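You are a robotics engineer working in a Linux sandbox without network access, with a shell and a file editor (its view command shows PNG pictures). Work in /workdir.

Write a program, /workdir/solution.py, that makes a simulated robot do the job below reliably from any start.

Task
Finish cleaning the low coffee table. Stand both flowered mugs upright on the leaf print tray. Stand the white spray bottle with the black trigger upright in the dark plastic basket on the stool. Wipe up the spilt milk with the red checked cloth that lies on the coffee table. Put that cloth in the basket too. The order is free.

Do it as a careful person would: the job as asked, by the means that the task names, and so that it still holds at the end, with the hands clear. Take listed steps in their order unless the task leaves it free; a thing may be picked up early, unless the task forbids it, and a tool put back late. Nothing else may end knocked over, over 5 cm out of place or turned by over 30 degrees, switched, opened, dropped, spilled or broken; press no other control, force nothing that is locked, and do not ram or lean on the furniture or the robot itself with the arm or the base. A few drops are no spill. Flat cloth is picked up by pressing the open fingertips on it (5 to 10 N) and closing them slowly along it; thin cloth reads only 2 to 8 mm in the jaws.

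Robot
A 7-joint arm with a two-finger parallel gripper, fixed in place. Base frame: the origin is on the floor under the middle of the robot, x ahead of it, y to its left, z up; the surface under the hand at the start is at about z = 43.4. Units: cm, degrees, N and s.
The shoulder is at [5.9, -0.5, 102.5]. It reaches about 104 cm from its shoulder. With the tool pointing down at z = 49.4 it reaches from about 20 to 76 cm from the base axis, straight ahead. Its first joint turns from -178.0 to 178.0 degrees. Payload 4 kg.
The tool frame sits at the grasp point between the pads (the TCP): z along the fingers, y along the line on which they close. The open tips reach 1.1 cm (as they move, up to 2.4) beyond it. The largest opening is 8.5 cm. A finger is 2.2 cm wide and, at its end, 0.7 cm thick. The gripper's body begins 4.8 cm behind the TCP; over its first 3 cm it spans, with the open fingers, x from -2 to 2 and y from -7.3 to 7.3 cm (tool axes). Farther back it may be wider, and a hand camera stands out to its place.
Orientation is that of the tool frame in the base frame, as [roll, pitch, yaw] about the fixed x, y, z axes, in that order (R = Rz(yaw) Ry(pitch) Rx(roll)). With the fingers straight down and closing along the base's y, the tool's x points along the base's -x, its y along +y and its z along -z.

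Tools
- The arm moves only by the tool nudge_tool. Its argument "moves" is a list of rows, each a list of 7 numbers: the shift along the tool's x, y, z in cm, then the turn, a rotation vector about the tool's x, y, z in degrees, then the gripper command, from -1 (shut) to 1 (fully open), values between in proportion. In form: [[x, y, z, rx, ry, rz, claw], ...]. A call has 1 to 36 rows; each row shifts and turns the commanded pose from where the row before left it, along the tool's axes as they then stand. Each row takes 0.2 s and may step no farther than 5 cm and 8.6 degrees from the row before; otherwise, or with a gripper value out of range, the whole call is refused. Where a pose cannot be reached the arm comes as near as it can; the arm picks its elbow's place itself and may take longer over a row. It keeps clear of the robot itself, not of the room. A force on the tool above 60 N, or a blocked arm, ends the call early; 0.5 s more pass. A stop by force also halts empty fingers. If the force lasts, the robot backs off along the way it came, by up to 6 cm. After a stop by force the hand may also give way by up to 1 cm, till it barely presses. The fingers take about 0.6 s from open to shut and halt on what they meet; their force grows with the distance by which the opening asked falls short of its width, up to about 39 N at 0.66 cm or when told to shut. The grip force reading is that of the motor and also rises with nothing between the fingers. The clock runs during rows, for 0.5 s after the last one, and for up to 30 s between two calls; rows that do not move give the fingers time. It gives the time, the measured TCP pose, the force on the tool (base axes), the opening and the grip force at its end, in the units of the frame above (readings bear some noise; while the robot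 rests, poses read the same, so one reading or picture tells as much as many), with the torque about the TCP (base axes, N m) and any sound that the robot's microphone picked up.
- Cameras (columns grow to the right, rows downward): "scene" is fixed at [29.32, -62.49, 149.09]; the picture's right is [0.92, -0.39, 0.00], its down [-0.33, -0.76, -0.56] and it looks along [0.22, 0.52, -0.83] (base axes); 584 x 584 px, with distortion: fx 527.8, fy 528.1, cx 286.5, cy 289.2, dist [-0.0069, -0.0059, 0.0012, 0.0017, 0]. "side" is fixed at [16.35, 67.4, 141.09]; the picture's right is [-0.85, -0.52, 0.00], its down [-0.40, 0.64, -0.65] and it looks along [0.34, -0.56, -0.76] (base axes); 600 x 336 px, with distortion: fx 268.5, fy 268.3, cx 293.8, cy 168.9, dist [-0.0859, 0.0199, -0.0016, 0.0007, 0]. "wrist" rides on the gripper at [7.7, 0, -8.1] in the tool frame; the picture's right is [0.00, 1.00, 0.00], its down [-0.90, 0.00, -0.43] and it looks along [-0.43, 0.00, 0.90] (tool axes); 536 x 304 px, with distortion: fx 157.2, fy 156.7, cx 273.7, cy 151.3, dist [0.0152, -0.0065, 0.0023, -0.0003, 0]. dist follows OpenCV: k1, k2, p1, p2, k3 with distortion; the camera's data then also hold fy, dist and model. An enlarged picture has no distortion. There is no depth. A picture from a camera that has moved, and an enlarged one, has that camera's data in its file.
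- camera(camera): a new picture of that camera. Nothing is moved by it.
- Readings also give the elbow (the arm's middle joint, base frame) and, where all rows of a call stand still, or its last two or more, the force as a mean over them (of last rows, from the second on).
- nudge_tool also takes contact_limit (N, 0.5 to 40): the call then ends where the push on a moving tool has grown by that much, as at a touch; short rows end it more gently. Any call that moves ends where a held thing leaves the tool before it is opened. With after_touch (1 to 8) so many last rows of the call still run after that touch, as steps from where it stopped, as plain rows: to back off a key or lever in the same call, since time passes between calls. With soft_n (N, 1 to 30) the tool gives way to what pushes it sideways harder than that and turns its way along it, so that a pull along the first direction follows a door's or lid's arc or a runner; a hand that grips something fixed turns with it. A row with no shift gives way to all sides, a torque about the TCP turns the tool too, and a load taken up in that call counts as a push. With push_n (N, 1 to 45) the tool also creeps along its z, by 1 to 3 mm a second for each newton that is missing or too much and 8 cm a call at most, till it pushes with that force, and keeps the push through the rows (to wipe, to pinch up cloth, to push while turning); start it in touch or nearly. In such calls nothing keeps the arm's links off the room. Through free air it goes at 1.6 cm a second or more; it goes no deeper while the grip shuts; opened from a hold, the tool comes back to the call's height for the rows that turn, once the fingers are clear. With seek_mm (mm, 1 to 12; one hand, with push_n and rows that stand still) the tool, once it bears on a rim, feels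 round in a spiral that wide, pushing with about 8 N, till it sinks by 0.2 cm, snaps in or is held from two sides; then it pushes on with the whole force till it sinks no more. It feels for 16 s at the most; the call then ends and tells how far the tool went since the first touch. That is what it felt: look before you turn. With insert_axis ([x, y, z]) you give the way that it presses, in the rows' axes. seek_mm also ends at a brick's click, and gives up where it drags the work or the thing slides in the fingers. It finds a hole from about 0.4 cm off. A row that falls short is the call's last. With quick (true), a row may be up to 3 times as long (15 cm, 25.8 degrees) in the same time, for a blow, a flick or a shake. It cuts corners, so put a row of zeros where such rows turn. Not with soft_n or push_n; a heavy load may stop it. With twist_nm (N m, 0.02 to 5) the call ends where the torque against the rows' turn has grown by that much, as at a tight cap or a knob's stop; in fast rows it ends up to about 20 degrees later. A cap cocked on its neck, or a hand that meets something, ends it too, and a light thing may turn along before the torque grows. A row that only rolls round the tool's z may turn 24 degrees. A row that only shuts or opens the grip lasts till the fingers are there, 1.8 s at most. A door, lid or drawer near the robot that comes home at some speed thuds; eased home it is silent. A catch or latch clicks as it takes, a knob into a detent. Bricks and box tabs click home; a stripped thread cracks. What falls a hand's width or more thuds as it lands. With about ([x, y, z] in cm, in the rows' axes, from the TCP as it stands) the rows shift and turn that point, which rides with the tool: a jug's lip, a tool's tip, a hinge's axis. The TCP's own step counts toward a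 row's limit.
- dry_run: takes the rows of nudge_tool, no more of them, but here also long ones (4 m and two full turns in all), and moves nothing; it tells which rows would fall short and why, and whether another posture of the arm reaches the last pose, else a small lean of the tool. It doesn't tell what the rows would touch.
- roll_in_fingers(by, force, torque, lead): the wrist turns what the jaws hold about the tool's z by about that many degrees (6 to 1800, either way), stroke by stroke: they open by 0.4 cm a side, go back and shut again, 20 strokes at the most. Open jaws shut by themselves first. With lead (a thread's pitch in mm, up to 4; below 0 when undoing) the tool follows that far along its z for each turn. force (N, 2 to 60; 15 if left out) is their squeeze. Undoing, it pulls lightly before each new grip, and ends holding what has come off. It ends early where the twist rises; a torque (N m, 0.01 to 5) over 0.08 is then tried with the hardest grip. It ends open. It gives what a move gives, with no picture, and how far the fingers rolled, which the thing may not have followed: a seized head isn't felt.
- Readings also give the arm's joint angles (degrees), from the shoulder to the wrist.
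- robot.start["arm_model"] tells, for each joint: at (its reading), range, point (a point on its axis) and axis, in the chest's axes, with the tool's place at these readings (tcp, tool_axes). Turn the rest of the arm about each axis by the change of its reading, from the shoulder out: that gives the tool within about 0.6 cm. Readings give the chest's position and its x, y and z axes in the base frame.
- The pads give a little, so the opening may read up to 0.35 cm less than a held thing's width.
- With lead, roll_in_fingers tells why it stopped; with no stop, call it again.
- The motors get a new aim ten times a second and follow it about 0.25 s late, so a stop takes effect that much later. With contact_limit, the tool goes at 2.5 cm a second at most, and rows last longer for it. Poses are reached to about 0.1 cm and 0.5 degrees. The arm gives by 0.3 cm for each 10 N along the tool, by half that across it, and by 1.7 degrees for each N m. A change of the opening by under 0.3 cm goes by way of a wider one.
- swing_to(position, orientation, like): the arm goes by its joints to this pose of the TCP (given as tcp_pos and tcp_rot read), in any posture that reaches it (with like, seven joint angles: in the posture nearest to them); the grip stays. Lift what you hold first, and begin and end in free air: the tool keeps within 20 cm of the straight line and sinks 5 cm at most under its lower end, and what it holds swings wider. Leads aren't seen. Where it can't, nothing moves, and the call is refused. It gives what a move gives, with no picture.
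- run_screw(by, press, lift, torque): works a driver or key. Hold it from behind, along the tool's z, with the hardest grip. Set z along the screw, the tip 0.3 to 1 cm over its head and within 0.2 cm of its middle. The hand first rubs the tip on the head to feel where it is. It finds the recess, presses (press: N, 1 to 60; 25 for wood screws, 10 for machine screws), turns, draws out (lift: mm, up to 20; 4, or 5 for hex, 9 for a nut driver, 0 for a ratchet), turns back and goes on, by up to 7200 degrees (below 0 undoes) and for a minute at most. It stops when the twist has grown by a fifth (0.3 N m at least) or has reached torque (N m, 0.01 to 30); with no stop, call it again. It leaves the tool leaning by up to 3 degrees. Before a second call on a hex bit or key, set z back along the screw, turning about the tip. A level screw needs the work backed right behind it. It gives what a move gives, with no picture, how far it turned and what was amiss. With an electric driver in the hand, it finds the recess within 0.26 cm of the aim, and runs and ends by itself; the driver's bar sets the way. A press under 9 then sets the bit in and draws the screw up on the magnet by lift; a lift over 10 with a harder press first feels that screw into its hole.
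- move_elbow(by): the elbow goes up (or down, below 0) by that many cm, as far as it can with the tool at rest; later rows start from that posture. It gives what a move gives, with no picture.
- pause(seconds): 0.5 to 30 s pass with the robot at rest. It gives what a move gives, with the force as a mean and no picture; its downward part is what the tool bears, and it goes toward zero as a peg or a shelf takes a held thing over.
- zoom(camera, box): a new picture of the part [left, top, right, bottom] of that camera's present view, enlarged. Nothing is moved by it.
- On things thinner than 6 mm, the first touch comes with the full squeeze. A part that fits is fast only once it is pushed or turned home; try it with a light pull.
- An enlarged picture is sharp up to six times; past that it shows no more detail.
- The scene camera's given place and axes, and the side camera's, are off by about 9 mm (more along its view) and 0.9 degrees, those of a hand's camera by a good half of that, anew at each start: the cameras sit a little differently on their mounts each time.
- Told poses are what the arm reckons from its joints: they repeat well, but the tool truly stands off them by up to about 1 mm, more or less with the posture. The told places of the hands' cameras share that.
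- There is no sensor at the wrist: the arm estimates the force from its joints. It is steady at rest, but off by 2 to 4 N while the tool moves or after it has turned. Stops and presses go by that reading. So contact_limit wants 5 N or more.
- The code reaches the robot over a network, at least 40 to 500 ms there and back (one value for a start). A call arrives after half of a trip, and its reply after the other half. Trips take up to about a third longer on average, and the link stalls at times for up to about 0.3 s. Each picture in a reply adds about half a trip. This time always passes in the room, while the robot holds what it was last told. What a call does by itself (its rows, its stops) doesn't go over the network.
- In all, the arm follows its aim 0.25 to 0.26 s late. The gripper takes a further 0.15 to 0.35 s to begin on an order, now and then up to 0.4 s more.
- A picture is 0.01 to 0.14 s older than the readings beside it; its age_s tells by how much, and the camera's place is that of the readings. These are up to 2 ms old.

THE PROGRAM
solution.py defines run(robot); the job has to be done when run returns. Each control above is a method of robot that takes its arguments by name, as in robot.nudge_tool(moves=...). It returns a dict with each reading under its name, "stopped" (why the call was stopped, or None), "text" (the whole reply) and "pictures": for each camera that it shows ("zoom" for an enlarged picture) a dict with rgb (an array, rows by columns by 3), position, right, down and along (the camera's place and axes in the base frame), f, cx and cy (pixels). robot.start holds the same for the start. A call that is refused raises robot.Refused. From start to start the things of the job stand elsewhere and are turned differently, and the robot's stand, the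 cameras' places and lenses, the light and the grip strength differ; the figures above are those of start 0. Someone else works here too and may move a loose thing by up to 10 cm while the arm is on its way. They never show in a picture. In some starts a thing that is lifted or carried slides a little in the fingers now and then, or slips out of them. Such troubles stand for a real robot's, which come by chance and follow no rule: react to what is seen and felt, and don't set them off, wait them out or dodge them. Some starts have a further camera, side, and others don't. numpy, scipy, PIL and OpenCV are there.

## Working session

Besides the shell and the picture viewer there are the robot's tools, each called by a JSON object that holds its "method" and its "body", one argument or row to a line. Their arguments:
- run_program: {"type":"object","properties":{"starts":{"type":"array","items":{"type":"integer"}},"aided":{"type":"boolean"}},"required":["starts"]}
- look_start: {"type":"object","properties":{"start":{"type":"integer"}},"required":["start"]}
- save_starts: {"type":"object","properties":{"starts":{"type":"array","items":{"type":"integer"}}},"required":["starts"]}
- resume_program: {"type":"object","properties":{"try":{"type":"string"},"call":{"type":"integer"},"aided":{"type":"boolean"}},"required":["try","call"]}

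Start 0 reads:
time: 0.0
tcp_pos: [53.16, 11.26, 86.33]
tcp_rot: [180.0, 0.0, 180.0]
force: [0.0, 0.0, 0.0]
moment: [0.0, 0.0, 0.0]
gripper_width: 8.51
gripper_force: 0.0
joint angles: [-13.6, 43.4, -45.2, 92.9, 34.9, 58.6, 137.4]
elbow: [33.6, -7.39, 133.3]
chest position: [-0.0, 0.0, 102.49]
chest axes: [[1.0, 0.0, 0.0], [0.0, 1.0, 0.0], [0.0, 0.0, 1.0]]
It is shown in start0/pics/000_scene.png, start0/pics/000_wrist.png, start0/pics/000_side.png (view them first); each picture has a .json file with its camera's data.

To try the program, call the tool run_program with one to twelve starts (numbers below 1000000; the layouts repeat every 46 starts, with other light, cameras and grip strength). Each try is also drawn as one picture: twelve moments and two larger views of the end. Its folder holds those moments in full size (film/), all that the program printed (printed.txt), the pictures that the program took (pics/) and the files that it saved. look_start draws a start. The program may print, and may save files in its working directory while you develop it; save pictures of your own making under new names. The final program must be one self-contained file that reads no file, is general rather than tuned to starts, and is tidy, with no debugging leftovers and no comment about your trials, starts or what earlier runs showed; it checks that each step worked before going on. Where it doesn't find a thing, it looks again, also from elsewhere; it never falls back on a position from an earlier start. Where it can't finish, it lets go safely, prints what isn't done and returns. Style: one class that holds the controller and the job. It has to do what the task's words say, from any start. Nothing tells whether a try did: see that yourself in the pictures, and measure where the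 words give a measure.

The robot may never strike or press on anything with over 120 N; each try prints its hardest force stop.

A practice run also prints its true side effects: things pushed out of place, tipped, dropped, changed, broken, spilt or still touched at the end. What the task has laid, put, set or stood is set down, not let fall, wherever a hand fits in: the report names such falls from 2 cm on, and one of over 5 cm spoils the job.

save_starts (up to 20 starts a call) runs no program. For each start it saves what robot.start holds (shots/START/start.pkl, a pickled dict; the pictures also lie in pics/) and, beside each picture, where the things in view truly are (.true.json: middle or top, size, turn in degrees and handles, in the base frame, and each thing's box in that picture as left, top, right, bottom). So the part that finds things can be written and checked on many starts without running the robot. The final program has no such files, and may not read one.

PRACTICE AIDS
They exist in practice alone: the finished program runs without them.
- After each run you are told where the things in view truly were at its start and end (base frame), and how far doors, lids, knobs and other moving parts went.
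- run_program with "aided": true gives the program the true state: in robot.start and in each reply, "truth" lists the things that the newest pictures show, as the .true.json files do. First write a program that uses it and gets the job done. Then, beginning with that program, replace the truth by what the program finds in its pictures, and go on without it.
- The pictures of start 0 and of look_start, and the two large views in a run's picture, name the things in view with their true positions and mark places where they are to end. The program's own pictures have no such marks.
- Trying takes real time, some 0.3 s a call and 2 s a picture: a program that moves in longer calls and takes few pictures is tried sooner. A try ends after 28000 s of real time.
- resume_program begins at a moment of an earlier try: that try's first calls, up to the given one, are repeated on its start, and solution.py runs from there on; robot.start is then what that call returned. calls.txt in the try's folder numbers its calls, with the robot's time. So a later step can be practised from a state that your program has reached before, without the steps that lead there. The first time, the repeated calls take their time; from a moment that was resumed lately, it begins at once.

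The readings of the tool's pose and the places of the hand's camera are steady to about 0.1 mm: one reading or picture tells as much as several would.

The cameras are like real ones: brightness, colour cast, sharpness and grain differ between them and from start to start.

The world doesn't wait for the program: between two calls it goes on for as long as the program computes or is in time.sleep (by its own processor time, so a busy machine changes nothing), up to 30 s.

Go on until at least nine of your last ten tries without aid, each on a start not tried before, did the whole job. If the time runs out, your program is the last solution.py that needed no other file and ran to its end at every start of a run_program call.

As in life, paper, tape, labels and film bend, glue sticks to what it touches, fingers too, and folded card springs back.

```bash
cd /workdir && ls -laR . | head -50 && nproc && free -g && python3 -c "import cv2, numpy, scipy, sys; print(cv2.__version__, numpy.__version__, scipy.__version__, sys.version)"; for f in start0/pics/*.json; do echo $f; cat $f; echo; done
```

```text
.:
total 16
drwxr-xr-x  4 agent agent 4096 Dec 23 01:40 .
drwxr-xr-x 22 root  root  4096 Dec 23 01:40 ..
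drwxr-xr-x  2 agent agent 4096 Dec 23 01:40 pics
drwxr-xr-x  3 agent agent 4096 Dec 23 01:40 start0

./pics:
total 8
drwxr-xr-x 2 agent agent 4096 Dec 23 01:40 .
drwxr-xr-x 4 agent agent 4096 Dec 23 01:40 ..

./start0:
total 12
drwxr-xr-x 3 agent agent 4096 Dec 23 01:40 .
drwxr-xr-x 4 agent agent 4096 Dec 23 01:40 ..
drwxr-xr-x 2 agent agent 4096 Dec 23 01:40 pics

./start0/pics:
total 1068
drwxr-xr-x 2 agent agent   4096 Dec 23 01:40 .
drwxr-xr-x 3 agent agent   4096 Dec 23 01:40 ..
-rw-r--r-- 1 agent agent    275 Jan  1  1970 000_scene.json
-rw-r--r-- 1 agent agent 551944 Jan  1  1970 000_scene.png
-rw-r--r-- 1 agent agent    275 Jan  1  1970 000_side.json
-rw-r--r-- 1 agent agent 276668 Jan  1  1970 000_side.png
-rw-r--r-- 1 agent agent    273 Jan  1  1970 000_wrist.json
-rw-r--r-- 1 agent agent 239436 Jan  1  1970 000_wrist.png
2
               total        used        free      shared  buff/cache   available
Mem:               3           0           3           0           0           3
Swap:              0           0           0
4.12.0 2.3.5 1.16.1 3.13.15 (main, Aug  5 2026, 12:25:43) [GCC 15.3.0]
start0/pics/000_scene.json
{"position": [29.32, -62.49, 149.09], "right": [0.9189, -0.3945, 0.0], "down": [-0.3263, -0.7599, -0.5622], "along": [0.2218, 0.5166, -0.827], "f": 527.8, "cx": 286.5, "cy": 289.2, "fy": 528.1, "dist": [-0.0069, -0.0059, 0.0012, 0.0017, 0], "model": "radial", "age_s": 0.075}
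start0/pics/000_side.json
{"position": [16.35, 67.4, 141.09], "right": [-0.8521, -0.5234, 0.0], "down": [-0.3959, 0.6445, -0.6541], "along": [0.3424, -0.5574, -0.7564], "f": 268.5, "cx": 293.8, "cy": 168.9, "fy": 268.3, "dist": [-0.0859, 0.0199, -0.0016, 0.0007, 0], "model": "radial", "age_s": 0.076}
start0/pics/000_wrist.json
{"position": [45.48, 11.28, 94.45], "right": [-0.0001, 1.0, -0.0003], "down": [0.9023, 0.0003, 0.4311], "along": [0.4311, -0.0002, -0.9023], "f": 157.2, "cx": 273.7, "cy": 151.3, "fy": 156.7, "dist": [0.0152, -0.0065, 0.0023, -0.0003, 0], "model": "radial", "age_s": 0.025}
```

View /workdir/start0/pics/000_scene.png

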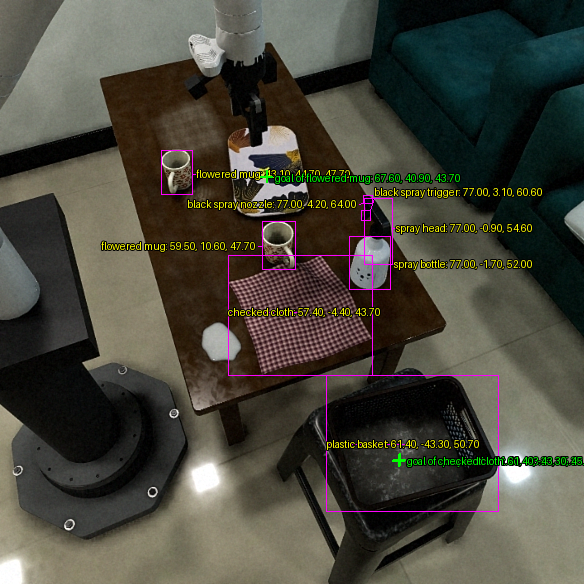

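View /workdir/start0/pics/000_wrist.png

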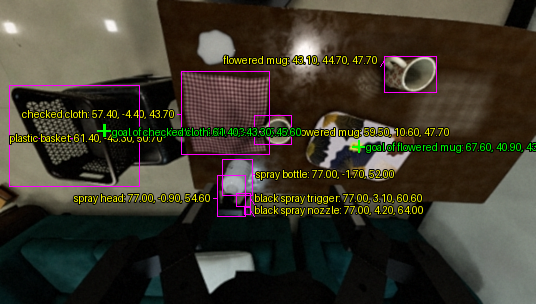

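View /workdir/start0/pics/000_side.png

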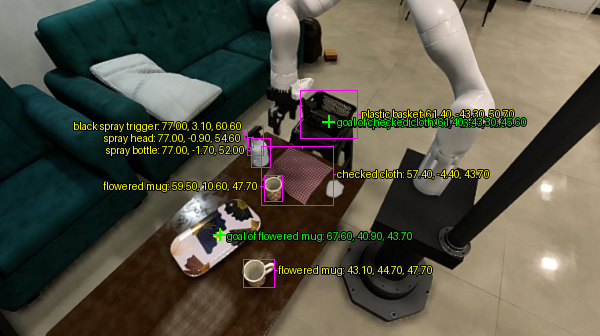

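{"method": "save_starts", "body": {
  "starts": [0,1,2,3,4,5,6,7,8,9,10,11,12,13,14,15,16,17,18,19]
}}

```text
shots/0: start.pkl, pics/000_scene.true.json, pics/000_wrist.true.json, pics/000_side.true.json
shots/1: start.pkl, pics/000_scene.true.json, pics/000_wrist.true.json, pics/000_side.true.json
shots/2: start.pkl, pics/000_scene.true.json, pics/000_wrist.true.json, pics/000_side.true.json
shots/3: start.pkl, pics/000_scene.true.json, pics/000_wrist.true.json, pics/000_side.true.json
shots/4: start.pkl, pics/000_scene.true.json, pics/000_wrist.true.json, pics/000_side.true.json
shots/5: start.pkl, pics/000_scene.true.json, pics/000_wrist.true.json, pics/000_side.true.json
shots/6: start.pkl, pics/000_scene.true.json, pics/000_wrist.true.json, pics/000_side.true.json
shots/7: start.pkl, pics/000_scene.true.json, pics/000_wrist.true.json, pics/000_side.true.json
shots/8: start.pkl, pics/000_scene.true.json, pics/000_wrist.true.json, pics/000_side.true.json
shots/9: start.pkl, pics/000_scene.true.json, pics/000_wrist.true.json, pics/000_side.true.json
shots/10: start.pkl, pics/000_scene.true.json, pics/000_wrist.true.json, pics/000_side.true.json
shots/11: start.pkl, pics/000_scene.true.json, pics/000_wrist.true.json, pics/000_side.true.json
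shots/12: start.pkl, pics/000_scene.true.json, pics/000_wrist.true.json, pics/000_side.true.json
shots/13: start.pkl, pics/000_scene.true.json, pics/000_wrist.true.json, pics/000_side.true.json
shots/14: start.pkl, pics/000_scene.true.json, pics/000_wrist.true.json, pics/000_side.true.json
shots/15: start.pkl, pics/000_scene.true.json, pics/000_wrist.true.json, pics/000_side.true.json
shots/16: start.pkl, pics/000_scene.true.json, pics/000_wrist.true.json, pics/000_side.true.json
shots/17: start.pkl, pics/000_scene.true.json, pics/000_wrist.true.json, pics/000_side.true.json
shots/18: start.pkl, pics/000_scene.true.json, pics/000_wrist.true.json, pics/000_side.true.json
shots/19: start.pkl, pics/000_scene.true.json, pics/000_wrist.true.json, pics/000_side.true.json
```

```bash
cd /workdir && ls -R shots/0 && cat shots/0/pics/000_scene.true.json && python3 -c "
import pickle
d=pickle.load(open('shots/0/start.pkl','rb'))
for k,v in d.items():
    if k=='pictures':
        for c,p in v.items():
            print(c,{a:(b.shape if a=='rgb' else b) for a,b in p.items()})
    else: print(k,repr(v))
"
```

```text
shots/0:
pics
start.pkl

shots/0/pics:
000_scene.json
000_scene.png
000_scene.true.json
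000_side.json
000_side.png
000_side.true.json
000_wrist.json
000_wrist.png
000_wrist.true.json
{"time_s": 0.0, "things": [{"name": "flowered mug", "centre": [43.1, 44.7, 47.7], "size": [11.2, 7.3, 8.5], "yaw": -122.0, "tilt": 0, "foot_top_z": [43.4, 51.9], "handles": [[40.5, 40.6, 48.2]], "box": [161, 150, 192, 194]}, {"name": "leaf print tray", "top": [67.6, 40.9, 43.7], "size": [27.0, 13.6], "yaw": 75.0}, {"name": "flowered mug", "centre": [59.5, 10.6, 47.7], "size": [11.2, 7.3, 8.5], "yaw": -82.0, "tilt": 0, "foot_top_z": [43.4, 51.9], "handles": [[60.1, 5.7, 48.2]], "box": [262, 221, 295, 269]}, {"name": "spray bottle", "centre": [77.0, -1.7, 52.0], "size": [8.8, 8.8, 17.2], "yaw": -90.0, "tilt": 0, "foot_top_z": [43.4, 60.6], "box": [349, 236, 390, 289]}, {"name": "plastic basket", "top": [61.4, -43.3, 45.3], "size": [14.6, 21.4], "yaw": 81.0}, {"name": "checked cloth", "centre": [57.4, -4.4, 43.7], "corners": [[69.0, 8.3, 43.5], [44.9, 9.5, 43.5], [43.6, -16.2, 43.5], [69.6, -17.7, 43.5]], "top_z": 46.7, "own_corners": [[44.9, 9.5, 43.5], [43.6, -16.2, 43.5], [69.6, -17.7, 43.5], [69.0, 8.3, 43.5]], "lies_open": 0.98, "box": [228, 255, 372, 375]}, {"name": "plastic basket", "centre": [61.4, -43.3, 50.7], "size": [19.6, 26.4, 11.5], "yaw": 81.0, "tilt": 0, "foot_top_z": [45.0, 56.5], "handles": [[73.9, -45.3, 55.8], [48.9, -41.3, 55.8]], "box": [326, 375, 498, 511]}, {"name": "black spray nozzle", "centre": [77.0, 4.2, 64.0], "handles": [[77.0, 4.2, 64.0]], "moves": "turns", "axis": [0.0, 1.0, 0.0], "pivot": [77.0, 4.1, 64.0], "now": 90.0, "shut_open": [0.0, 90.0], "box": [363, 195, 372, 203]}, {"name": "spray head", "centre": [77.0, -0.9, 54.6], "size": [8.9, 3.4, 20.8], "yaw": -90.0, "tilt": 0, "foot_top_z": [44.2, 65.0], "box": [364, 198, 392, 264]}, {"name": "black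 spray trigger", "centre": [77.0, 3.1, 60.6], "handles": [[77.0, 3.7, 59.7]], "moves": "turns", "axis": [-1.0, 0.0, 0.0], "pivot": [77.0, 2.4, 63.3], "now": -0.0, "shut_open": [0.0, 22.0], "box": [361, 210, 370, 220]}]}stopped None
text 'time: 0.0\ntcp_pos: [53.16, 11.26, 86.33]\ntcp_rot: [180.0, 0.0, 180.0]\nforce: [0.0, 0.0, 0.0]\nmoment: [0.0, 0.0, 0.0]\ngripper_width: 8.51\ngripper_force: 0.0\njoint angles: [-13.6, 43.4, -45.2, 92.9, 34.9, 58.6, 137.4]\nelbow: [33.6, -7.39, 133.3]\nchest position: [-0.0, 0.0, 102.49]\nchest axes: [[1.0, 0.0, 0.0], [0.0, 1.0, 0.0], [0.0, 0.0, 1.0]]'
time 0.0
tcp_pos [53.16, 11.26, 86.33]
tcp_rot [180.0, 0.0, 180.0]
force [0.0, 0.0, 0.0]
moment [0.0, 0.0, 0.0]
gripper_width 8.51
gripper_force 0.0
joint angles [-13.6, 43.4, -45.2, 92.9, 34.9, 58.6, 137.4]
elbow [33.6, -7.39, 133.3]
chest position [-0.0, 0.0, 102.49]
chest axes [[1.0, 0.0, 0.0], [0.0, 1.0, 0.0], [0.0, 0.0, 1.0]]
scene {'position': array([ 29.32, -62.49, 149.09]), 'right': array([ 0.9189, -0.3945,  0.    ]), 'down': array([-0.3263, -0.7599, -0.5622]), 'along': array([ 0.2218,  0.5166, -0.827 ]), 'f': 527.8, 'cx': 286.5, 'cy': 289.2, 'fy': 528.1, 'dist': array([-0.0069, -0.0059,  0.0012,  0.0017,  0.    ]), 'model': 'radial', 'age_s': 0.075, 'rgb': (584, 584, 3)}
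wrist {'position': array([45.48, 11.28, 94.45]), 'right': array([-1.e-04,  1.e+00, -3.e-04]), 'down': array([9.023e-01, 3.000e-04, 4.311e-01]), 'along': array([ 4.311e-01, -2.000e-04, -9.023e-01]), 'f': 157.2, 'cx': 273.7, 'cy': 151.3, 'fy': 156.7, 'dist': array([ 0.0152, -0.0065,  0.0023, -0.0003,  0.    ]), 'model': 'radial', 'age_s': 0.025, 'rgb': (304, 536, 3)}
side {'position': array([ 16.35,  67.4 , 141.09]), 'right': array([-0.8521, -0.5234,  0.    ]), 'down': array([-0.3959,  0.6445, -0.6541]), 'along': array([ 0.3424, -0.5574, -0.7564]), 'f': 268.5, 'cx': 293.8, 'cy': 168.9, 'fy': 268.3, 'dist': array([-0.0859,  0.0199, -0.0016,  0.0007,  0.    ]), 'model': 'radial', 'age_s': 0.076, 'rgb': (336, 600, 3)}
arm_model {'at': [-13.56, 43.43, -45.2, 92.94, 34.88, 58.58, 137.44], 'range': [[-175.0, 175.0], [-126.0, 126.0], [-175.0, 175.0], [2.0, 145.0], [-175.0, 175.0], [-117.0, 117.0], [-175.0, 175.0]], 'point': [[6.0, 0.0, -12.84], [5.87, -0.52, 0.0], [19.78, -4.53, 15.28], [33.63, -7.41, 30.87], [46.52, 5.13, 20.32], [53.17, 11.26, 14.8], [53.16, 11.27, -1.95]], 'axis': [[0.0, 0.0, 1.0], [0.2345, 0.9721, 0.0], [-0.6683, 0.1612, -0.7262], [-0.3357, 0.8058, 0.4878], [-0.6287, -0.5773, 0.5211], [-0.6765, 0.7364, -0.0004], [-0.0004, 0.0001, 1.0]], 'slides': [False, False, False, False, False, False, False], 'tcp': [53.17, 11.27, -16.15], 'tool_axes': [[-1.0, -0.0002, -0.0004], [-0.0002, 1.0, -0.0001], [0.0004, -0.0001, -1.0]]}
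```

{"method": "save_starts", "body": {
  "starts": [20,21,22,23,24,25,26,27,28,29,30,31,32,33,34,35]
}}

```text
shots/20: start.pkl, pics/000_scene.true.json, pics/000_wrist.true.json, pics/000_side.true.json
shots/21: start.pkl, pics/000_scene.true.json, pics/000_wrist.true.json, pics/000_side.true.json
shots/22: start.pkl, pics/000_scene.true.json, pics/000_wrist.true.json, pics/000_side.true.json
shots/23: start.pkl, pics/000_scene.true.json, pics/000_wrist.true.json, pics/000_side.true.json
shots/24: start.pkl, pics/000_scene.true.json, pics/000_wrist.true.json, pics/000_side.true.json
shots/25: start.pkl, pics/000_scene.true.json, pics/000_wrist.true.json, pics/000_side.true.json
shots/26: start.pkl, pics/000_scene.true.json, pics/000_wrist.true.json, pics/000_side.true.json
shots/27: start.pkl, pics/000_scene.true.json, pics/000_wrist.true.json, pics/000_side.true.json
shots/28: start.pkl, pics/000_scene.true.json, pics/000_wrist.true.json, pics/000_side.true.json
shots/29: start.pkl, pics/000_scene.true.json, pics/000_wrist.true.json, pics/000_side.true.json
shots/30: start.pkl, pics/000_scene.true.json, pics/000_wrist.true.json, pics/000_side.true.json
shots/31: start.pkl, pics/000_scene.true.json, pics/000_wrist.true.json, pics/000_side.true.json
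shots/32: start.pkl, pics/000_scene.true.json, pics/000_wrist.true.json, pics/000_side.true.json
shots/33: start.pkl, pics/000_scene.true.json, pics/000_wrist.true.json, pics/000_side.true.json
shots/34: start.pkl, pics/000_scene.true.json, pics/000_wrist.true.json, pics/000_side.true.json
shots/35: start.pkl, pics/000_scene.true.json, pics/000_wrist.true.json, pics/000_side.true.json
```

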